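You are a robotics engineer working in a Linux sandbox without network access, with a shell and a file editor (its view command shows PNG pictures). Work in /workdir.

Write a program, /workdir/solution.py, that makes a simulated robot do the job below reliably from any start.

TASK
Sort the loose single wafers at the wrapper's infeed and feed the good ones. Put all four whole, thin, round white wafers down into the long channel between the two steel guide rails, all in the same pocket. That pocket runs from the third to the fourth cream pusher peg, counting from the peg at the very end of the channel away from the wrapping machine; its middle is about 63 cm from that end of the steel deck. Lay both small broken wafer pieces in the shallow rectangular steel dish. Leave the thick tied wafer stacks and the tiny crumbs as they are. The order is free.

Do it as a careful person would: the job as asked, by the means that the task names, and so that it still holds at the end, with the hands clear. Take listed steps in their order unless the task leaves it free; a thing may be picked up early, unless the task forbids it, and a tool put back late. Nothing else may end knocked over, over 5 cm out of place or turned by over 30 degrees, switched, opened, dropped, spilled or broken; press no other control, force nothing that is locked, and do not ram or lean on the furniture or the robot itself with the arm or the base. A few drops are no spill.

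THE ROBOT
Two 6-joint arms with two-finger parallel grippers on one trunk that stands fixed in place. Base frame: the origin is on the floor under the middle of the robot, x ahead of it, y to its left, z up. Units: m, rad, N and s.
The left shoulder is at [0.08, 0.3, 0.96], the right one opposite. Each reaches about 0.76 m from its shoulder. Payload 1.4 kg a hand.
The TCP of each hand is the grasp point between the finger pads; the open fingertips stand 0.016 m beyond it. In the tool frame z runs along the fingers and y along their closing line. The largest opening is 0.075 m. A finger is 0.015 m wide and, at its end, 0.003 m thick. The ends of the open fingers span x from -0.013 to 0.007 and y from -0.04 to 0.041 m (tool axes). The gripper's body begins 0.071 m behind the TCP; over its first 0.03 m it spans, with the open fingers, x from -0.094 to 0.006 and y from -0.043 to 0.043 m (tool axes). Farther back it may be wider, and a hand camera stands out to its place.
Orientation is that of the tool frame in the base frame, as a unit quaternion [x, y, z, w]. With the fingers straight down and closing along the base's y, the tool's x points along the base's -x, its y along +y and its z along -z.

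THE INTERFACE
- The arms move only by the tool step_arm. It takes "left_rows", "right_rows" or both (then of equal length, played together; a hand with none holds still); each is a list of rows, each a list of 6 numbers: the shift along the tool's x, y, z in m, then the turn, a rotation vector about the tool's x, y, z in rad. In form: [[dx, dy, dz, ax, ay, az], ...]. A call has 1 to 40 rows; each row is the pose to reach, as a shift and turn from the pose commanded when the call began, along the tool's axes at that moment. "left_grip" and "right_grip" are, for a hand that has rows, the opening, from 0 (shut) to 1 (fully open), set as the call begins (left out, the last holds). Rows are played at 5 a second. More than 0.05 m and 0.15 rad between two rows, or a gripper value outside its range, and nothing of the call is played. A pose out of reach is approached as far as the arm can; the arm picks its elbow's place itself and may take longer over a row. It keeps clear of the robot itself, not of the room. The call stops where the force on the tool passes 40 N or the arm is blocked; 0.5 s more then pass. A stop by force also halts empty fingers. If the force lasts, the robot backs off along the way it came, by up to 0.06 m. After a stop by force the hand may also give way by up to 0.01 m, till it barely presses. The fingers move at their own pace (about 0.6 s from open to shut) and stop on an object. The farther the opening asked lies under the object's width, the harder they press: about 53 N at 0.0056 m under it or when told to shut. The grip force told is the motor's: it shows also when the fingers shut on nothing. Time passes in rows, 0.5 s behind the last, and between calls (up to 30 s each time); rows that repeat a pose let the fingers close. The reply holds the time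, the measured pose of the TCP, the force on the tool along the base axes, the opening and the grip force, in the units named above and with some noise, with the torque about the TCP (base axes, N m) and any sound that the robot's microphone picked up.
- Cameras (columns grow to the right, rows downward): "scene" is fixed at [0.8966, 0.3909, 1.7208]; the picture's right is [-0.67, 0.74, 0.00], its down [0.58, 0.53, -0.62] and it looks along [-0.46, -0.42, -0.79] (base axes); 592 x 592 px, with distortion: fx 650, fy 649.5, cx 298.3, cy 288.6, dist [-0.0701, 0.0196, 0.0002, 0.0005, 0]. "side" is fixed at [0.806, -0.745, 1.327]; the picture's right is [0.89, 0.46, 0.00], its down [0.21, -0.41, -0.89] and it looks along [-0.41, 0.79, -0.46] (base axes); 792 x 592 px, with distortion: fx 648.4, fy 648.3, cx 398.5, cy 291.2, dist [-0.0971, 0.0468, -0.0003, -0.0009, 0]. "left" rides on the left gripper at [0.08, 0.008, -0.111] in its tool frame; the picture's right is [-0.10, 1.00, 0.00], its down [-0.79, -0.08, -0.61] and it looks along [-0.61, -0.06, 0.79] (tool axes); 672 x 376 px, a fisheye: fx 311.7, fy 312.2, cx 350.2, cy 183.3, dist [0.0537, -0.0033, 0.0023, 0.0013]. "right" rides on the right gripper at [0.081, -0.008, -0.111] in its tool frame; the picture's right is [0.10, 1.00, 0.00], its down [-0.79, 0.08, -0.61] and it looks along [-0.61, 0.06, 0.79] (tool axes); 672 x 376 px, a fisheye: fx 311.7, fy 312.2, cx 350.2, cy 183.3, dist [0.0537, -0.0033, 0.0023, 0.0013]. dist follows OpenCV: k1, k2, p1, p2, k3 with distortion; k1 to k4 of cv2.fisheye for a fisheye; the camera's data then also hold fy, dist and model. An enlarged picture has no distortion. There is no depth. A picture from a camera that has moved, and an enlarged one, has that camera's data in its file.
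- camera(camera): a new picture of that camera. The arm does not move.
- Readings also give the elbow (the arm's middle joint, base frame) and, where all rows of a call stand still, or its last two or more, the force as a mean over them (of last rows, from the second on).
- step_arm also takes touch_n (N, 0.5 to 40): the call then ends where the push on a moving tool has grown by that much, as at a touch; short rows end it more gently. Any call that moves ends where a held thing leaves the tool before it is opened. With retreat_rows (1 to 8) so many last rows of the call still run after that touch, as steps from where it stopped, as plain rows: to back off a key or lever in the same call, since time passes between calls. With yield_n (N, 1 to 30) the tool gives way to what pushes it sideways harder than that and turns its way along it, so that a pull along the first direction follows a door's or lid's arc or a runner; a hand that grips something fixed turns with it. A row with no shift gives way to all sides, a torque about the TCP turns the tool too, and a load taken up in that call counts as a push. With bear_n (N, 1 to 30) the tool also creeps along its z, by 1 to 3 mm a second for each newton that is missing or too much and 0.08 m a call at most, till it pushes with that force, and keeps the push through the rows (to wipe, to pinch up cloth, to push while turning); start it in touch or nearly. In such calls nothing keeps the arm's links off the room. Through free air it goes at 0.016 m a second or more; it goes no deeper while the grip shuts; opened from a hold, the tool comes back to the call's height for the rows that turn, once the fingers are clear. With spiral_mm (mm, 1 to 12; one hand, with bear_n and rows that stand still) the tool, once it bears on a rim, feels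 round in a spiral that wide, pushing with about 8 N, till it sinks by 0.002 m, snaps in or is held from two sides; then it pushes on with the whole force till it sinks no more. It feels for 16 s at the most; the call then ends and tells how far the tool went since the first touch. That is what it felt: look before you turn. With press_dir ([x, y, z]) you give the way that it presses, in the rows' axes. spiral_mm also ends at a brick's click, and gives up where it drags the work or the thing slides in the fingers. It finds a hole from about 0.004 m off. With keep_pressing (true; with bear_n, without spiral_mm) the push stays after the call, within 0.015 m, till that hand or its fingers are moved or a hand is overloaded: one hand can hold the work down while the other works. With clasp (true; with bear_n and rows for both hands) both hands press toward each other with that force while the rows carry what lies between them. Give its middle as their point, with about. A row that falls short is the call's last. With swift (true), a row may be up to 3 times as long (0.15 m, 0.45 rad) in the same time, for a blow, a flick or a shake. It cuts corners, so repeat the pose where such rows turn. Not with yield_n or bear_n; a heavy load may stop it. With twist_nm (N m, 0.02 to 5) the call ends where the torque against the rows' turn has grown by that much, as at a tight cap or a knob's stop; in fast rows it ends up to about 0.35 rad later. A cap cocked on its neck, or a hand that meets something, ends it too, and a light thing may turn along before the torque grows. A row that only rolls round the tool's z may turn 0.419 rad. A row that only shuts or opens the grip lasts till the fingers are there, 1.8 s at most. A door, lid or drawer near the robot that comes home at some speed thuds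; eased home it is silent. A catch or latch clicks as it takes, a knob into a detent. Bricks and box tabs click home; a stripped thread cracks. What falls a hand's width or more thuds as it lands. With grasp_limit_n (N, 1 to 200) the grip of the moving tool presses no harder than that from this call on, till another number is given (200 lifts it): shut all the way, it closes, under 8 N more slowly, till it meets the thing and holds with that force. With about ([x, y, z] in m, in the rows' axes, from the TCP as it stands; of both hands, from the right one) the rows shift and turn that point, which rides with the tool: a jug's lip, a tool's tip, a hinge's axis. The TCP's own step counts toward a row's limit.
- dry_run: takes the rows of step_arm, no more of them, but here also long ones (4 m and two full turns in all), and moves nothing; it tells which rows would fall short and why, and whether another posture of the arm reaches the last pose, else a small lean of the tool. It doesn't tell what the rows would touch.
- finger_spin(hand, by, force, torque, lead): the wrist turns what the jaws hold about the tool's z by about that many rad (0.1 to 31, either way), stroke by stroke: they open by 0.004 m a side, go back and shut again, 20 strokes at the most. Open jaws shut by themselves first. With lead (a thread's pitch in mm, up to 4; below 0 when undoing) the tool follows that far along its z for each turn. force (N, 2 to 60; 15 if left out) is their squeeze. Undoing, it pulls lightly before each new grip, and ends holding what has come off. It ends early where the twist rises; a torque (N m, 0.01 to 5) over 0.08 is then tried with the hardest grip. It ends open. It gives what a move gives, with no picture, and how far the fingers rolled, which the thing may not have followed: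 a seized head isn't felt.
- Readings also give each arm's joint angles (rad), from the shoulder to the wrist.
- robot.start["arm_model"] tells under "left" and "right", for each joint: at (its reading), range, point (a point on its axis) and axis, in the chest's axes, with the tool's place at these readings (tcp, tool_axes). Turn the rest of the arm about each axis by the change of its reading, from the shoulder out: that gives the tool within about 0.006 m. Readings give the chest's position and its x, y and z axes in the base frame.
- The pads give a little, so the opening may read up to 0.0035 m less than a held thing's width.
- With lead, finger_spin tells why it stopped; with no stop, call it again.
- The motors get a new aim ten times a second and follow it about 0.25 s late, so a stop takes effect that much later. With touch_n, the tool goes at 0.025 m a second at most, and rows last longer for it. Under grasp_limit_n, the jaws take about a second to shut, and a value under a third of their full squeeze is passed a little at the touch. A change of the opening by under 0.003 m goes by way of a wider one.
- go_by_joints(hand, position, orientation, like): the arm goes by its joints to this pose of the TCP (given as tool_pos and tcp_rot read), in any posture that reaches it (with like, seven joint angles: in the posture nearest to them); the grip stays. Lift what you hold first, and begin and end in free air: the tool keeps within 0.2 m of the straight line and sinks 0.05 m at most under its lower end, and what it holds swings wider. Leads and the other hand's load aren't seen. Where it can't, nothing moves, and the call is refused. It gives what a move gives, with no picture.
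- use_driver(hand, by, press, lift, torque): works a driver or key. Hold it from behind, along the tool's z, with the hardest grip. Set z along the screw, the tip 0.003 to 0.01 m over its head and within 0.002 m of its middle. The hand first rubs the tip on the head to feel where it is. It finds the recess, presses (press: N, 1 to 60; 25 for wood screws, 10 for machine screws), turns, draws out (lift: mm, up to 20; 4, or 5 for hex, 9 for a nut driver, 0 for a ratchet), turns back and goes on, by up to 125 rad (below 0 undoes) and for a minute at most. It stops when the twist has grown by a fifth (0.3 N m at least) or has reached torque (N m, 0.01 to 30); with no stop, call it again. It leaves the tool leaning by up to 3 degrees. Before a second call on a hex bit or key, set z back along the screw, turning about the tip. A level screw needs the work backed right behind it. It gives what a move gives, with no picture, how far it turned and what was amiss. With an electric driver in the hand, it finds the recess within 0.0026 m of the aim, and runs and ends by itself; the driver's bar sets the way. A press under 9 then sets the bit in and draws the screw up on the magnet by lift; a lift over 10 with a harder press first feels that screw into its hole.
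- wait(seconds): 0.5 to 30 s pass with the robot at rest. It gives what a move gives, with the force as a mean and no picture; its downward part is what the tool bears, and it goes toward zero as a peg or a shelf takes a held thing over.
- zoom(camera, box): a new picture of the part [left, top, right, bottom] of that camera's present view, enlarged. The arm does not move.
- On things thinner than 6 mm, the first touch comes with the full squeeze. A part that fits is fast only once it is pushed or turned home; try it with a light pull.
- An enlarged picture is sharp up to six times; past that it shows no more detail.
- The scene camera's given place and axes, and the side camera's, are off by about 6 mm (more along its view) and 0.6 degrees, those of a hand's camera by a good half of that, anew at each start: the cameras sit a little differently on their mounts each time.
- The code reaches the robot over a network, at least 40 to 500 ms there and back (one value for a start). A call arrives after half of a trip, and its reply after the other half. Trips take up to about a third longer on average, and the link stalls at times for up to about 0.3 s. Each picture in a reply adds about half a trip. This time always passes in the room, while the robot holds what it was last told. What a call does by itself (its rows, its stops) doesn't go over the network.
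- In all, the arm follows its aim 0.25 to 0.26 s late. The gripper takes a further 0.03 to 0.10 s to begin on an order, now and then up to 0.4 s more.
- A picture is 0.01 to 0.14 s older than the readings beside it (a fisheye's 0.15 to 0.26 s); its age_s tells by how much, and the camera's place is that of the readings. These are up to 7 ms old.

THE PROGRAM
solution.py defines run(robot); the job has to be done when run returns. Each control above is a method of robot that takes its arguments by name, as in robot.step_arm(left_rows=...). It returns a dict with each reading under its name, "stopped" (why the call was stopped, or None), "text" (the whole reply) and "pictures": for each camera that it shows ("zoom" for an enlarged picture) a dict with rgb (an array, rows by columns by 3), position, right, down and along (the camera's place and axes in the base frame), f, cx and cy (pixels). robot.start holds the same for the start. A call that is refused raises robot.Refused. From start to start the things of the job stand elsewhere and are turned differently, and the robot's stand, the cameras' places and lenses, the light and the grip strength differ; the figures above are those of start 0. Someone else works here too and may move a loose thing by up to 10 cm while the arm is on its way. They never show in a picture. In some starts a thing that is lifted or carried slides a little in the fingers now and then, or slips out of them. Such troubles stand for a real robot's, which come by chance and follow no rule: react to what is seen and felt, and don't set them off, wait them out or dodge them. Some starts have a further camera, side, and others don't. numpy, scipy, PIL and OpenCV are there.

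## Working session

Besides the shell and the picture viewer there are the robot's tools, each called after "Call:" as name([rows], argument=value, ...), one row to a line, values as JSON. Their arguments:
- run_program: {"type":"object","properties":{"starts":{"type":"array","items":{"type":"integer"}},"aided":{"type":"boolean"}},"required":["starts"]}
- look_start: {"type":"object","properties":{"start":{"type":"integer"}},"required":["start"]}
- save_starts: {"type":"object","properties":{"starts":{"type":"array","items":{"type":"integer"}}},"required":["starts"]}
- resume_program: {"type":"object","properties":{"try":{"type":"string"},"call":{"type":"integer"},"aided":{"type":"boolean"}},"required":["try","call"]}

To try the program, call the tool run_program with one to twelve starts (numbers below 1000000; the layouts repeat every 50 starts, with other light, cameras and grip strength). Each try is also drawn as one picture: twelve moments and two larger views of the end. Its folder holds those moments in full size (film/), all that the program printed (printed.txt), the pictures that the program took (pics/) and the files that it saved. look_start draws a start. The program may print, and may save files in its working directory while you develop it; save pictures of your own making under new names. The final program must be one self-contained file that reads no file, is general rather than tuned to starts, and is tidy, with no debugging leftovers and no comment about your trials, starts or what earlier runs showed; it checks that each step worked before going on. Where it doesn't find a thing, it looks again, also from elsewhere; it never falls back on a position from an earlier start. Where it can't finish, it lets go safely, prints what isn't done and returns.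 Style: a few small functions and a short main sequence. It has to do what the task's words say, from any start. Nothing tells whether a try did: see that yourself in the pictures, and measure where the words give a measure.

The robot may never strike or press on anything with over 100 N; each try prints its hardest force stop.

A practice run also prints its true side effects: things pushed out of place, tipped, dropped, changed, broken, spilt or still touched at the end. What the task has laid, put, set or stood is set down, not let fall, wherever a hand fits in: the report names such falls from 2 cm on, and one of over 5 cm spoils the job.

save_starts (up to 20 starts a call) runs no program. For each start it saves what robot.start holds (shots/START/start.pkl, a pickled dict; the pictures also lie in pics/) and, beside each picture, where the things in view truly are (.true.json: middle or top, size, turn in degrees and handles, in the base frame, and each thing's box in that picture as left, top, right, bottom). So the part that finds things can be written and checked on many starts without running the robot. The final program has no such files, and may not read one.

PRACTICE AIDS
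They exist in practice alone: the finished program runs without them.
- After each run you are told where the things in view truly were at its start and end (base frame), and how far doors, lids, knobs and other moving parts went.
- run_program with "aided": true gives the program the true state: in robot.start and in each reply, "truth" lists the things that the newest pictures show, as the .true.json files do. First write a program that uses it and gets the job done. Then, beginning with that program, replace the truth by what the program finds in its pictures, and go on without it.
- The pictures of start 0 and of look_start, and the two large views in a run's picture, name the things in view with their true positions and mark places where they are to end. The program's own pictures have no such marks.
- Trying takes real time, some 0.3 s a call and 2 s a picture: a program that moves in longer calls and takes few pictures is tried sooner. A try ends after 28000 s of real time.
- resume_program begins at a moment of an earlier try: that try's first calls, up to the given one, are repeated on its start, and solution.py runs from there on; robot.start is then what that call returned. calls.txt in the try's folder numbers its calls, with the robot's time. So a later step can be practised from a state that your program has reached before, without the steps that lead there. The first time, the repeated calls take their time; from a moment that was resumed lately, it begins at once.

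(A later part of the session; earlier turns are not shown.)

```bash
cd /workdir && sed -n '400,1200p' solution.py
```

```text
    def easy_yaw(self, place):
        return self.bearing(place) / 2

    def posture(self, tcp, tool):
        """How far the wrist is from the shoulder in a pose, and how far it is bent down."""
        joint = tcp - tool @ [0.0438, 0, 0.1665] - self.shoulder
        link = np.arctan2(tool[2, 2], tool[:, 2] @ heading(np.arctan2(joint[1], joint[0])))
        out, up = length(joint[:2]) - 0.02 - 0.074 * np.cos(link), joint[2] - 0.074 * np.sin(link)
        span = np.hypot(out, up)
        return span, np.arctan2(up, out) - np.arccos(min((span ** 2 - 0.0062) / (0.504 * span), 1)) - link

    def reaches(self, tip, tool):
        """Whether the pose leaves the wrist short of its stop and the elbow short of straight. The larger the arm's
        error, the more bend the elbow has to keep for the readings to stay true."""
        tcp = tip - tool @ TIP - self.error[:3]
        span, bend = self.posture(tcp, tool @ turn(-self.error[3:]))
        return bend < 1.72 and span + 1.2 * abs(span - self.posture(tcp, tool)[0]) < 0.513

    def least_tilt(self, tip, yaw, least):
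        """The least tilt, from the given one on, with which a place is reached; infinite if there is none."""
        tilts = np.arange(least, np.radians(78), np.radians(0.5))
        return next((tilt for tilt in tilts if self.reaches(tip, facing(yaw, tilt))), np.inf)

    def step(self, shift, spin, pace, rest, **options):
        """Moves on from the last command by a shift and a turn in the base's axes, and checks that the load is held."""
        way = np.concatenate([self.read_tool.T @ shift, self.read_tool.T @ spin])
        count = int(min(max(length(shift) / pace, length(spin) / 0.12), 39 - rest)) + 1
        options[self.side + "_rows"] = [(way * min(1, (row + 1) / count)).tolist() for row in range(count + rest)]
        self.read(self.robot.step_arm(**options))
        if self.opening < self.load:
            self.load = 0.0
            raise Missed("it left the fingers")

    def steer(self, tip, pace=0.04, rest=1):
        """One step toward a place, with more tilt where the reach needs it."""
        tilt = self.least_tilt(tip, self.yaw, self.tilt)
        tool = facing(self.yaw, tilt if tilt < np.inf else self.tilt)
        spin = Rotation.from_matrix(tool @ self.tool.T).as_rotvec()
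        self.step(tip - self.tip - (tool - self.tool) @ TIP, spin, pace, rest)

    def move(self, tip, within=0.01, pace=0.04):
        """Goes to a place, and makes up for what the soft joints fall short by."""
        for _ in range(4):
            self.steer(tip, pace, rest=2)
            if length(tip - self.tip) < within:
                break

    def feel(self, place, way, doubt=0.01, force=TOUCH_FORCE):
        """Creeps along a way until the hand bears lightly on something. Tells whether that is near the given place."""
        for _ in range(5):
            before = self.tip
            self.step(0 * UP, 0 * UP, 1, 8, bear_n=force, press_dir=(self.read_tool.T @ way).tolist())
            beyond = (self.tip - place) @ way
            if beyond > doubt or ((self.tip - before) @ way < 0.012 and not self.stopped):
                break
        return abs(beyond) < doubt

    def glide(self, place):
        """Goes to a place on the surface that the fingertips rest on. They would jam on it, so they keep just clear."""
        raised = 0.005
        self.steer(self.tip + raised * UP)
        for _ in range(24):
            miss, height = at_height(place - self.tip, 0), self.tip[2] - place[2]
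            raised += 0.0018 - height
            if length(miss) < 0.0012 or raised < -0.008:   # there, or bearing on something that lies in the way
                break
            stride = min(1, 0.004 / length(miss)) if 0.0005 < height < 0.0032 else 0
            self.steer(self.tip + stride * miss + (0.0018 - height) * UP)
        self.feel(place, -UP)

    def grip(self, opening, force=OPEN_FORCE, rest=7):
        self.load = 0.0
        self.step(0 * UP, 0 * UP, 1, rest, grasp_limit_n=force, **{self.side + "_grip": min(opening / OPEN, 1.0)})

    def hold(self, width):
        """Closes to a little under a width, so that a miss pushes nothing far, and checks that the jaws stop short."""
        self.grip(width - 0.009, WAFER_FORCE if width > 0.06 else PIECE_FORCE, 12)
        if not width - 0.005 < self.opening < width + 0.005:
            raise Missed("the fingers did not get it")
        self.load = width - 0.0075

    def withdraw(self, ahead=0.0):
        """Lets go where the hand is, rises clear of the rails and the dish, and opens."""
        held = self.opening
        self.grip(held + 0.01)
        if self.opening < min(held + 0.005, OPEN - 0.0007):   # the jaws can stick on so short a way
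            self.grip(held - 0.009)
            self.grip(held + 0.01)
        self.move(at_height(self.tip + [ahead, 0, 0], max(self.tip[2], RAIL_TOP + 0.03)), pace=0.01)
        if self.opening < OPEN - 0.001:
            self.grip(OPEN)

    def picture(self):
        for _ in range(4):   # a picture is older than the readings, so the arm has to be at rest
            before = self.tip
            self.read(self.robot.wait(seconds=0.5))
            if length(self.tip - before) < 0.001:
                break
        picture = self.robot.camera(camera=self.side)["pictures"][self.side]
        view = HandView(picture, self.read_tcp, self.read_tool)
        if len(self.open_views) < 3 and self.opening > OPEN - 0.001:
            self.open_views.append(view)
            self.mount = find_mount(self.open_views)
        return view.correct(self.error, self.mount)


# ---------------------------------------------------------------- keeping track

class Unfinished(Exception):
    """Something that the job needs cannot be found."""


class Table:
    """What is known of the infeed: the pocket, the dish, the pieces, and the wafers, which also serve as landmarks."""

    def __init__(self, front):
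        self.pocket, self.dish, self.wafers, self.pieces = None, None, [], []
        self.low, self.high = (front + 0.03, -0.6), (front + 0.26, 0.65)

    def forget(self, place):
        self.wafers = [wafer for wafer in self.wafers if length(wafer - place) > 0.04]

    def from_dish(self, place):
        """How far outside the dish's rim a place lies."""
        if self.dish is None:
            return np.inf
        middle, yaw = self.dish
        return np.max(np.abs((place - middle) @ turn(yaw * UP))[:2] - DISH_HALF)

    def on_deck(self, place):
        """Whether a place lies on the open deck, short of the dish, whose glare can pass for a wafer."""
        return self.dish is None or (self.from_dish(place) > 0 and place[1] < self.dish[0][1])

    def room(self, place, own):
        """How far a place on the deck is from the dish, the rail and the loose things but the one to be picked."""
        things = [length((place - thing)[:2]) - size for kind, size in ((self.wafers, RADIUS), (self.pieces, 0.02))
                  for thing in kind if length(thing - own) > 0.025]
        return min(self.from_dish(place) - 0.008, self.pocket[0] - RAIL_OUTER - 0.015 - place[0], *things)


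def look(arm, table):
    """Takes a picture, corrects the arm by the wafers in it and notes where they lie. Returns it and them."""
    view, change = arm.picture(), min(abs(arm.twist - arm.learnt_twist), 1)
    arm.doubt = LATER_DOUBT + change * (FIRST_DOUBT - LATER_DOUBT)
    for lost in (True, False, False) if change > 0.5 else (False, False):
        wafers = find_wafers(view, table.low, table.high, DECK + THICKNESS)
        wafers = [wafer for wafer in wafers if table.on_deck(wafer[0])]
        known = [(index, place) for index, wafer in enumerate(wafers) for place in table.wafers
                 if not lost and length(place - wafer[0]) < 0.04]
        middles, _ = fit_error(arm, view, wafers, known)
    for middle in middles:
        if all(length(middle - place) > 0.005 for place in table.wafers):
            table.forget(middle)
            table.wafers.append(middle)
    if len(middles) > 1:
        arm.learnt_twist = arm.twist
    arm.prior = arm.error
    return view, middles


def rise_to(arm, x, y, z=1.06, tilt=20):
    """Takes the hand to a place high over the deck's front edge, from where its camera overlooks the deck."""
    arm.yaw, arm.tilt = 0.0, np.radians(tilt)
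    arm.move(np.array([x, y, z]))


def park(arm):
    rise_to(arm, *arm.home[:2])


def find_pocket(arm):
    """Surveys the wafers and the row of pegs, from one place after another."""
    for y in (-0.22, -0.27, -0.17, -0.32, -0.12, -0.37):
        table = Table(arm.home[0])
        rise_to(arm, arm.home[0] + 0.02, y)
        _, wafers = look(arm, table)
        if not wafers:
            continue
        row = np.median(wafers, 0)[0]
        rise_to(arm, row - 0.13, y, 1.14, tilt=24)
        view, _ = look(arm, table)
        pegs = find_pegs(view, (row + 0.08, -0.9), (row + 0.32, 0.3))
        wafers = find_wafers(view, table.low, table.high, DECK + THICKNESS)
        if pegs is not None and len(wafers) > 1:
            arm.prior, arm.doubt = np.zeros(6), FIRST_DOUBT
            table.wafers, pegs = fit_error(arm, view, wafers, pegs=pegs[1:])
            arm.prior = arm.error
            x, y, _ = pegs.mean(0)
            table.pocket = np.array([x, y + PEG_PITCH / 2, DECK])
            table.low, table.high = (x - DECK_FRONT - 0.02, -0.6), (x - RAIL_OUTER, 0.65)
            return table
    raise Unfinished("the pocket was not found")


def overlook(arm, table, offset):
    """Looks at the deck from above, so far along it from the pocket."""
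    rise_to(arm, table.pocket[0] - 0.335, table.pocket[1] + offset)
    return look(arm, table)


# ---------------------------------------------------------------- picking and setting down

def hover(arm, table, place, yaw):
    """Looks at a place on the deck from close by."""
    arm.yaw, arm.tilt = yaw, np.radians(25)
    arm.move(place - 0.035 * heading(arm.yaw) + 0.045 * UP)
    return look(arm, table)


def plan_grip(arm, table, outline, through, least):
    """Yaw, tilt, place and width of a grip by a wafer's middle or a piece's apex. It has to meet the outline at its
    outermost points, best along a straight edge: on slanting edges a thin thing squirts out. The fingertips need
    room, the camera a view past the dish, and a grip that has just failed is avoided."""
    middle, plans = outline.mean(0), []
    for swing in np.radians(range(-56, 57, 4)):
        yaw = arm.easy_yaw(middle) + swing
        along, across, _ = ((outline - through) @ turn(yaw * UP)).T
        width, chord = np.ptp(across), np.ptp(across[np.abs(along) < 0.002])
        place = through + turn(yaw * UP) @ [0.25 * along.mean(), across.min() + width / 2, 0]
        tilt = arm.least_tilt(place + 0.015 * UP, yaw, least)
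        if tilt > np.radians(52):
            continue
        place -= np.interp(tilt, np.radians([19, 28]), [0.0027, 0]) * heading(yaw)   # upright pads reach further ahead
        reach = min(width + 0.02, OPEN) / 2 + 0.003
        corners = [place + turn(yaw * UP) @ [x, y, 0] for x in (-0.015, 0.005) for y in (-reach, reach)]
        room = min(table.room(corner, middle) for corner in corners)
        hidden = table.from_dish(place - (0.02 + 0.1 * tilt) * heading(yaw)) < 0
        grip = 2 * (width - chord) - 0.15 * abs(along.mean()) + 0.004 * np.sum(np.abs(arm.tried - yaw) < 0.2)
        ease = 0.003 * abs(swing) + 0.015 * (tilt - least) + 2 * max(0.006 - room, 0) + 0.006 * hidden
        plans.append((grip + ease, yaw, tilt, place, width))
    if not plans:
        raise Missed("it is out of reach")
    return min(plans, key=lambda plan: plan[0])[1:]


def rehearse(arm, table, yaw, tilt, place):
    """Learns the arm's error for a grip, from a look at the wafers with the wrist turned just as far."""
    twist = yaw - arm.bearing(place)
    if table.wafers and abs(twist - arm.learnt_twist) > 0.15:
        beside = max(wafer[1] for wafer in table.wafers) + 0.05 - 0.07 * twist
        stand = np.array([table.pocket[0] - 0.36, max(beside, -0.04), 1.0])
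        arm.yaw, arm.tilt = arm.bearing(stand) + twist, tilt
        arm.move(stand)
        look(arm, table)


def pick(arm, outline, yaw, tilt, place, width):
    """Grips a thin thing with the fingertips down on the deck, and lifts it. A whole wafer leaves the open fingers
    no room to come down beside it, so they come down short of it and glide in."""
    arm.yaw, arm.tilt = yaw, min(arm.least_tilt(place + 0.015 * UP, yaw, tilt), tilt + 0.15)
    arm.tried = np.append(arm.tried, yaw)
    start, slack = place - 0.022 * heading(yaw), 0.005
    if width < 0.06:
        start, slack = place, 0.002
        arm.move(start + 0.045 * UP)
        arm.grip(width + 0.02)
    arm.move(start + 0.012 * UP, 0.004, 0.008)
    if not arm.feel(start - THICKNESS * UP, -UP):
        raise Missed("the fingertips did not find the deck")
    for _ in range(5):
        seen = follow(arm.picture(), outline, arm.tip[2] - TIP_ROUNDING + THICKNESS)
        if seen is None:
            raise Missed("it is no longer there")
        place, outline = at_height(place + seen[0] - outline[0], arm.tip[2]), seen
        if length((place - arm.tip) @ turn(yaw * UP) / [slack, 0.0035, 1]) < 1:
            break
        arm.glide(place)
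    arm.hold(width)
    arm.move(arm.tip + 0.02 * UP, pace=0.008)
    arm.tried = np.zeros(0)


def set_down(arm, spot, clear):
    """Carries the load at a clear height to a spot on the deck or in the dish, and lets go once it rests there."""
    arm.move(at_height(arm.tip, clear), pace=0.015)
    arm.yaw = arm.easy_yaw(spot)
    arm.move(at_height(spot, clear), pace=0.025)
    arm.move(spot + 0.014 * UP, 0.004, 0.01)
    rests = arm.feel(spot, -UP, 0.013)
    arm.withdraw()
    if not rests:
        raise Missed("it came to rest on something else")


# ---------------------------------------------------------------- the broken pieces

def loose_pieces(view, table):
    """The pieces in a picture that lie on the deck, outside the dish."""
    pieces = find_pieces(view, table.low, table.high, DECK + THICKNESS)
    return [(middle, outline) for middle, outline in pieces
            if table.on_deck(middle) and all(length(middle - wafer) > RADIUS for wafer in table.wafers)]


def seek_piece(arm, table, expected):
    """Finds the dish and a piece outside it. While one is expected, it looks from one place after another."""
    table.dish, x, y = None, *table.pocket[:2]
    for offset in (0.32, 0.24, 0.4, 0.16, 0.05):
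        view, _ = overlook(arm, table, offset)
        if table.dish is None:
            table.dish = find_dish(view, (x - 0.28, y + 0.1), (x - 0.15, y + 0.6))
            table.wafers = [wafer for wafer in table.wafers if table.on_deck(wafer)]
        table.pieces = [middle for middle, _ in loose_pieces(view, table)] if table.dish else []
        if table.pieces:
            return max(table.pieces, key=lambda middle: middle[1])
        if table.dish and not expected:
            break
    return None


def bin_piece(arm, table, place, side):
    view, _ = hover(arm, table, place, arm.easy_yaw(place))
    outline = next((outline for middle, outline in loose_pieces(view, table) if length(middle - place) < 0.025), None)
    if outline is None:
        raise Missed("it is no longer there")
    plan = plan_grip(arm, table, outline, find_apex(outline), np.radians(15))
    rehearse(arm, table, *plan[:3])
    pick(arm, outline, *plan)
    middle, yaw = table.dish
    set_down(arm, at_height(middle, DISH_FLOOR) + side * 0.035 * heading(yaw + np.pi / 2), DISH_RIM + 0.04)


def clear_pieces(arm, table):
    """Lays the broken pieces in the dish. Returns how many are left over."""
    left = PIECES
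    overlook(arm, table, 0.16)
    for _ in range(PIECES + RETRIES):
        place = seek_piece(arm, table, left > 0)
        if place is None:
            break
        try:
            bin_piece(arm, table, place, (-1) ** left)
            left -= 1
        except Missed as miss:
            print(f"A piece was missed: {miss}.")
            arm.withdraw()
    park(arm)
    return max(left, place is not None)


# ---------------------------------------------------------------- the whole wafers

def plan_release(arm, pocket):
    """The pose in which the arm gets the fingertips deepest into the pocket, past the near rail's edge and with
    the camera clear of the deck. They stay short of the middle, so that a slanting wafer falls flat without
    catching the far rail. Returns the fingertips' place, the yaw and the tilt."""
    plans = [(np.inf, pocket + UP, 0, 0)]
    yaws, tilts = np.radians(range(-24, 25, 3)), np.radians(range(55, 72))
    for short, aside, yaw, tilt in itertools.product((0.008, 0.014, 0.02), (0, 0.025, 0.045), yaws, tilts):
        edge = RAIL_TOP - (RAIL_INNER - short - 0.039 * abs(np.sin(yaw))) / np.cos(yaw) / np.tan(tilt)
        camera = DECK + 0.026 + 0.076 * np.sin(tilt) - 0.142 * np.cos(tilt)
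        tip = at_height(pocket + [-short, aside * np.sign(arm.shoulder[1]), 0], max(edge, camera))
        if arm.reaches(tip, facing(yaw, tilt)):
            plans.append((tip[2] + 0.005 * abs(yaw) + 0.05 * aside + 0.3 * short, tip, yaw, tilt))
    return min(plans, key=lambda plan: plan[0])[1:]


def feel_rail(arm, pocket):
    """The arm's error when it leans into the pocket, from light touches on the near rail's top and outer face."""
    tip, arm.yaw, _ = plan_release(arm, pocket)
    arm.tilt, arm.error = np.radians(55), arm.error * [1, 0, 1, 1, 1, 1]
    for y in tip[1] + np.array([0, 0.03, -0.03]):
        top = np.array([pocket[0] - 0.07, y, RAIL_TOP + TIP_ROUNDING])
        face = np.array([pocket[0] - RAIL_OUTER - 0.013 * np.cos(arm.tilt) * np.cos(arm.yaw), y, 0.906])
        arm.move(top + 0.05 * UP)
        arm.grip(0)
        arm.move(top + 0.03 * UP, 0.005, 0.02)
        if not arm.feel(top, -UP, 0.025):
            continue
        arm.error[2] += top[2] - arm.tip[2]
        for place in (top + 0.03 * UP, face + [-0.04, 0, 0.04]):
            arm.move(place)
        arm.move(face - [0.033, 0, 0], 0.005, 0.02)
        felt, miss = arm.feel(face, heading(0), 0.025), face[0] - arm.tip[0]
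        arm.move(face + [-0.04, 0, 0.04])
        if felt:
            arm.grip(OPEN)
            return arm.error + [miss, 0, 0, 0, 0, 0]
    raise Unfinished("the guide rail was not felt")


def pick_wafer(arm, table, place, least):
    _, seen = hover(arm, table, place, plan_grip(arm, table, place + RIM, place, least)[0])
    table.forget(place)
    seen = [middle for middle in seen if length(middle - place) <= 0.04]
    if not seen:
        raise Missed("it is no longer there")
    pick(arm, seen[0] + RIM, *plan_grip(arm, table, seen[0] + RIM, seen[0], least))


def hand_over(helper, arm, table, place, spot):
    """Has the other arm lay a wafer on a spot where the arm that feeds the pocket can pick it."""
    park(arm)
    try:
        pick_wafer(helper, table, place, helper.least_tilt(spot, helper.easy_yaw(spot), np.radians(25)))
        set_down(helper, spot, DECK + 0.025)
    except Missed as miss:
        print(f"A wafer was missed: {miss}.")
        helper.withdraw()
    overlook(helper, table, -table.pocket[1])
    park(helper)


def lay_wafer(arm, pocket, tip, yaw, tilt):
    """Takes the wafer over the rail and down the middle of the channel, its near edge first: aslant it has room to
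    spare. Below the rail's top it is drawn back toward the rail, and let go when the hand can sink no further."""
    over = np.array([pocket[0] + 0.003, tip[1], RAIL_TOP + 0.03])
    before = over - [RAIL_OUTER + RADIUS + 0.025, 0, 0]
    arm.yaw = yaw
    arm.move(at_height(before, DECK + 0.025), pace=0.025)
    arm.tilt = tilt
    arm.move(before, pace=0.025)
    arm.move(over, 0.005, 0.025)
    arm.move(at_height(over, max(RAIL_TOP + 0.005, tip[2] + 0.02)), 0.004, 0.01)
    arm.move(tip + 0.008 * UP, 0.003, 0.005)
    if not arm.feel(tip, -UP):   # its edge rests on something: a firmer push turns it in the fingers
        arm.feel(tip, -UP, force=3 * TOUCH_FORCE)
    arm.withdraw(ahead=0.015)   # away from the rail's edge, on which the fingers can catch
    arm.move(before)


def lies_flat(robot, place):
    """Whether the scene camera shows a wafer lying level in the channel near a place."""
    scene = View(robot.start["pictures"]["scene"])
    around = np.clip(scene.pixels(place + 2.5 * RIM), 0, np.array(scene.grey.shape[::-1]) - 1)
    zoom = robot.zoom(camera="scene", box=[*around.min(0).tolist(), *around.max(0).tolist()])
    return roundness(View(zoom["pictures"]["zoom"]), place) > 0.72


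def nudge(arm, pocket, y):
    """Slides the fingertips over the near rail's top, to push off a wafer that leans on its edge."""
    top = np.array([pocket[0] - 0.075, y, RAIL_TOP])
    arm.move(top + 0.03 * UP)
    arm.grip(0.02)
    arm.move(top + 0.015 * UP, 0.004, 0.008)
    if arm.feel(top, -UP):
        arm.glide(np.array([pocket[0] - 0.028, y, arm.tip[2]]))
    arm.withdraw()
    arm.move(top + [-0.1, 0, 0.03])


def seek_wafers(arms, table, expected):
    """Looks over the deck for wafers; while one is expected, from one place after another."""
    for arm in arms:
        for y in (0.05, 0.3, 0.17)[:2 + expected]:
            if not table.wafers and (expected or arm is arms[0] or arm.side == "right"):
                overlook(arm, table, y * np.sign(arm.shoulder[1]) - table.pocket[1])
        park(arm)


def feed_wafer(arm, table, place, release, leaning):
    """Takes a wafer from the deck to the pocket. Tells whether it got there; if not, looks where it lies now."""
    pocket, (tip, _, tilt) = table.pocket, release
    slant = np.arccos((RAIL_INNER - 0.002 - pocket[0] + tip[0]) / RADIUS)   # at which a wafer just clears the rail
    try:
        pick_wafer(arm, table, place, max(tilt - slant, np.radians(22)))
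        arm.error = leaning
        lay_wafer(arm, pocket, *release)
    except Missed as miss:
        print(f"A wafer was missed: {miss}.")
        if arm.tip[0] < pocket[0] - RAIL_INNER:
            arm.withdraw()
            arm.error = arm.prior
            overlook(arm, table, arm.tip[1] - pocket[1])
            return False
        arm.withdraw(ahead=0.015)
        arm.move(arm.tip - [0.17, 0, 0])
    return True


def feed_wafers(arms, table):
    """Lays the whole wafers in the pocket, one on another. Returns how many are not known to lie flat in it.
    Those that have to be handed over come last, when the spot between the arms is free."""
    pocket = table.pocket
    arm, helper = sorted(arms, key=lambda arm: plan_release(arm, pocket)[0][2] + 0.002 * (arm.side == "left"))
    overlook(arm, table, 0.1 * np.sign(arm.shoulder[1]) - pocket[1])
    arm.error = leaning = feel_rail(arm, pocket)
    release = plan_release(arm, pocket)
    laid, stack = 0, np.array([pocket[0], release[0][1], DECK])
    between = np.array([pocket[0] - 0.215, 0.02 * np.sign(arm.shoulder[1]), DECK])

    def too_far(place):
        return arm.least_tilt(place, arm.easy_yaw(place), 0) > np.radians(40) and length(place - between) > 0.04

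    for _ in range(2 * WAFERS + RETRIES):
        arm.error = arm.prior
        if not table.wafers:
            seek_wafers((arm, helper), table, laid < WAFERS)
        if not table.wafers:
            break
        place = min(table.wafers, key=lambda place: (too_far(place), abs(place[1] - stack[1])))
        if too_far(place):
            hand_over(helper, arm, table, place, between)
        elif feed_wafer(arm, table, place, release, leaning):
            laid += 1
            if not lies_flat(arm.robot, stack + laid * THICKNESS * UP):
                nudge(arm, pocket, stack[1])
    park(arm)
    return max(WAFERS - laid, len(table.wafers), not lies_flat(arm.robot, stack + laid * THICKNESS * UP))


def let_go(arm):
    """Sets down whatever the hand holds, and takes the hand clear."""
    if arm.load:
        arm.load = 0.0
        arm.feel(at_height(arm.tip, DECK), -UP)
    arm.withdraw()
    park(arm)


def run(robot):
    right, left = arms = Arm(robot, "right"), Arm(robot, "left")
    pieces, wafers = PIECES, WAFERS
    try:
        park(right)
        park(left)
        table = find_pocket(right)
        park(right)
        pieces = clear_pieces(left, table)
        wafers = feed_wafers(arms, table)
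    except (Unfinished, robot.Refused) as trouble:
        print(f"Stopping: {trouble}.")
        for arm in arms:
            let_go(arm)
    if pieces:
        print(f"Not done: {pieces:d} of the broken pieces may not be in the dish.")
    if wafers:
        print(f"Not done: {wafers:d} of the whole wafers may not lie in the pocket.")
    if not pieces and not wafers:
        print("Done: the whole wafers lie in the pocket and the broken pieces in the dish.")
```

Call:
run_program(starts=[189], aided=true)

```text
start 189: the simulator could not run this start; take another
```

Call:
run_program(starts=[239,228], aided=true)

```text
start 239: the program ran to its end; ended at 633 s after 416 calls; force stops 0; side effects: single sago wafer was let fall 3 cm into its place; single sago wafer was let fall 2 cm into its place; picture: runs/046_start239/film.png
truly, at the start (base frame, m): broken wafer middle [0.571, 0.136, 0.882], turned -131.0 degrees; wafer dish top [0.529, 0.375, 0.883], turned -90.0 degrees; broken wafer middle [0.567, 0.211, 0.882], turned 112.0 degrees; single sago wafer middle [0.555, 0.06, 0.882], turned 90.0 degrees; tail feed pocket top [0.75, 0.027, 0.88], turned 90.0 degrees; single sago wafer middle [0.555, -0.03, 0.882], turned 90.0 degrees; single sago wafer middle [0.555, -0.12, 0.882], turned 90.0 degrees; single sago wafer middle [0.545, -0.218, 0.882], turned -169.0 degrees; steel wafer dish middle [0.529, 0.375, 0.892], turned -90.0 degrees; chain pusher middle [0.75, -0.295, 0.882], slid to -0.0 (shut -0.104, open 0.004); chain pusher middle [0.75, 0.35, 0.882], slid to -0.0 (shut -0.104, open 0.004); chain carrier middle [0.746, -0.295, 0.794], slid to 0.0 (shut -0.244, open 1.868); chain carrier middle [0.745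, 0.253, 0.794], slid to 0.0 (shut -0.793, open 1.32); fanned tied wafer stack middle [0.75, 0.404, 0.916], turned 90.0 degrees; chain carrier middle [0.746, -0.177, 0.794], slid to 0.0 (shut -0.363, open 1.749); chain pusher middle [0.75, 0.135, 0.882], slid to -0.0 (shut -0.104, open 0.004)
truly, at the end (base frame, m): broken wafer middle [0.54, 0.345, 0.886], turned -96.0 degrees; wafer dish top [0.53, 0.376, 0.883], turned -90.0 degrees; broken wafer middle [0.524, 0.413, 0.886], turned 72.0 degrees; single sago wafer middle [0.749, 0.072, 0.882], turned 93.0 degrees; tail feed pocket top [0.75, 0.027, 0.88], turned 90.0 degrees; single sago wafer middle [0.753, 0.073, 0.887], turned 98.0 degrees; single sago wafer middle [0.748, 0.072, 0.891], turned 104.0 degrees; single sago wafer middle [0.746, 0.072, 0.896], turned -150.0 degrees; steel wafer dish middle [0.53, 0.376, 0.892], turned -90.0 degrees; fanned tied wafer stack middle [0.75, 0.404, 0.916], turned 90.0 degrees; chain pusher middle [0.75, -0.295, 0.882], slid to -0.0 (shut -0.104, open 0.004); chain pusher middle [0.75, 0.35, 0.882], slid to -0.0 (shut -0.104, open 0.004); chain pusher middle [0.75, 0.135, 0.882], slid to -0.0 (shut -0.104, open 0.004)
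truly, parts that move: chain pusher slides from -104 (shut) to 4 (open) mm: -0 at the start, -0 to -0 on the way, -0 at the end; chain carrier slides from -244 (shut) to 1868 (open) mm: 0 at the start, 0 to 0 on the way, 0 at the end; chain carrier slides from -793 (shut) to 1320 (open) mm: 0 at the start, 0 to 0 on the way, 0 at the end; chain carrier slides from -363 (shut) to 1749 (open) mm: 0 at the start, 0 to 0 on the way, 0 at the end; chain carrier slides from -675 (shut) to 1438 (open) mm: 0 at the start, 0 to 0 on the way, 0 at the end; sliding guide rail slides from 0 (shut) to 30 (open) mm: 0 at the start, 0 to 0 on the way, 0 at the end; chain carrier slides from -578 (shut) to 1534 (open) mm: 0 at the start, 0 to 0 on the way, 0 at the end; chain carrier slides from -460 (shut) to 1653 (open) mm: 0 at the start, 0 to 0 on the way, 0 at the end
Done: the whole wafers lie in the pocket and the broken pieces in the dish.

start 228: the program ran to its end; ended at 507 s after 338 calls; force stops 0; side effects: single sago wafer was let fall 2 cm into its place; single sago wafer was let fall 2 cm into its place; picture: runs/046_start228/film.png
truly, at the start (base frame, m): broken wafer middle [0.552, 0.146, 0.882], turned 83.0 degrees; wafer dish top [0.555, 0.37, 0.883], turned 90.0 degrees; broken wafer middle [0.572, 0.207, 0.882], turned 33.0 degrees; single sago wafer middle [0.545, 0.061, 0.882], turned -101.0 degrees; tail feed pocket top [0.75, 0.027, 0.88], turned 90.0 degrees; single sago wafer middle [0.555, -0.04, 0.882], turned 90.0 degrees; single sago wafer middle [0.555, -0.13, 0.882], turned 90.0 degrees; single sago wafer middle [0.555, -0.22, 0.882], turned 90.0 degrees; steel wafer dish middle [0.555, 0.37, 0.892], turned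 90.0 degrees; wafer crumb middle [0.729, 0.25, 0.881], turned 115.0 degrees; chain pusher middle [0.75, -0.295, 0.882], slid to -0.0 (shut -0.104, open 0.004); chain pusher middle [0.75, 0.35, 0.882], slid to -0.0 (shut -0.104, open 0.004); fanned tied wafer stack middle [0.75, 0.404, 0.916], turned 90.0 degrees; chain pusher middle [0.75, 0.135, 0.882], slid to -0.0 (shut -0.104, open 0.004); chain pusher middle [0.75, -0.509, 0.873], slid to -0.0 (shut -0.095, open 0.013); chain pusher middle [0.75, -0.08, 0.882], slid to -0.0 (shut -0.104, open 0.004)
truly, at the end (base frame, m): broken wafer middle [0.544, 0.333, 0.886], turned 94.0 degrees; wafer dish top [0.555, 0.371, 0.883], turned 90.0 degrees; broken wafer middle [0.554, 0.405, 0.886], turned 42.0 degrees; single sago wafer middle [0.75, 0.072, 0.882], turned -92.0 degrees; tail feed pocket top [0.75, 0.027, 0.88], turned 90.0 degrees; single sago wafer middle [0.753, 0.072, 0.887], turned 101.0 degrees; single sago wafer middle [0.753, 0.07, 0.891], turned 112.0 degrees; single sago wafer middle [0.747, 0.071, 0.896], turned 112.0 degrees; steel wafer dish middle [0.555, 0.371, 0.892], turned 90.0 degrees; wafer crumb middle [0.729, 0.25, 0.881], turned 115.0 degrees; chain pusher middle [0.75, -0.295, 0.882], slid to -0.0 (shut -0.104, open 0.004); fanned tied wafer stack middle [0.75, 0.404, 0.916], turned 90.0 degrees; chain pusher middle [0.75, 0.35, 0.882], slid to -0.0 (shut -0.104, open 0.004); chain pusher middle [0.75, 0.135, 0.882], slid to -0.0 (shut -0.104, open 0.004)
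truly, parts that move: chain pusher slides from -104 (shut) to 4 (open) mm: -0 at the start, -0 to -0 on the way, -0 at the end; chain pusher slides from -95 (shut) to 13 (open) mm: -0 at the start, -0 to -0 on the way, -0 at the end; sliding guide rail slides from 0 (shut) to 30 (open) mm: 0 at the start, 0 to 0 on the way, 0 at the end
Done: the whole wafers lie in the pocket and the broken pieces in the dish.
```

```bash
cd /workdir && ls runs | tail -8; df -h /workdir | tail -1
```

```text
044_start128
044_start139
044_start161
044_start189
044_start82
044_start87
046_start228
046_start239
/dev/vda        252G  8.5G   73G  11% /
```

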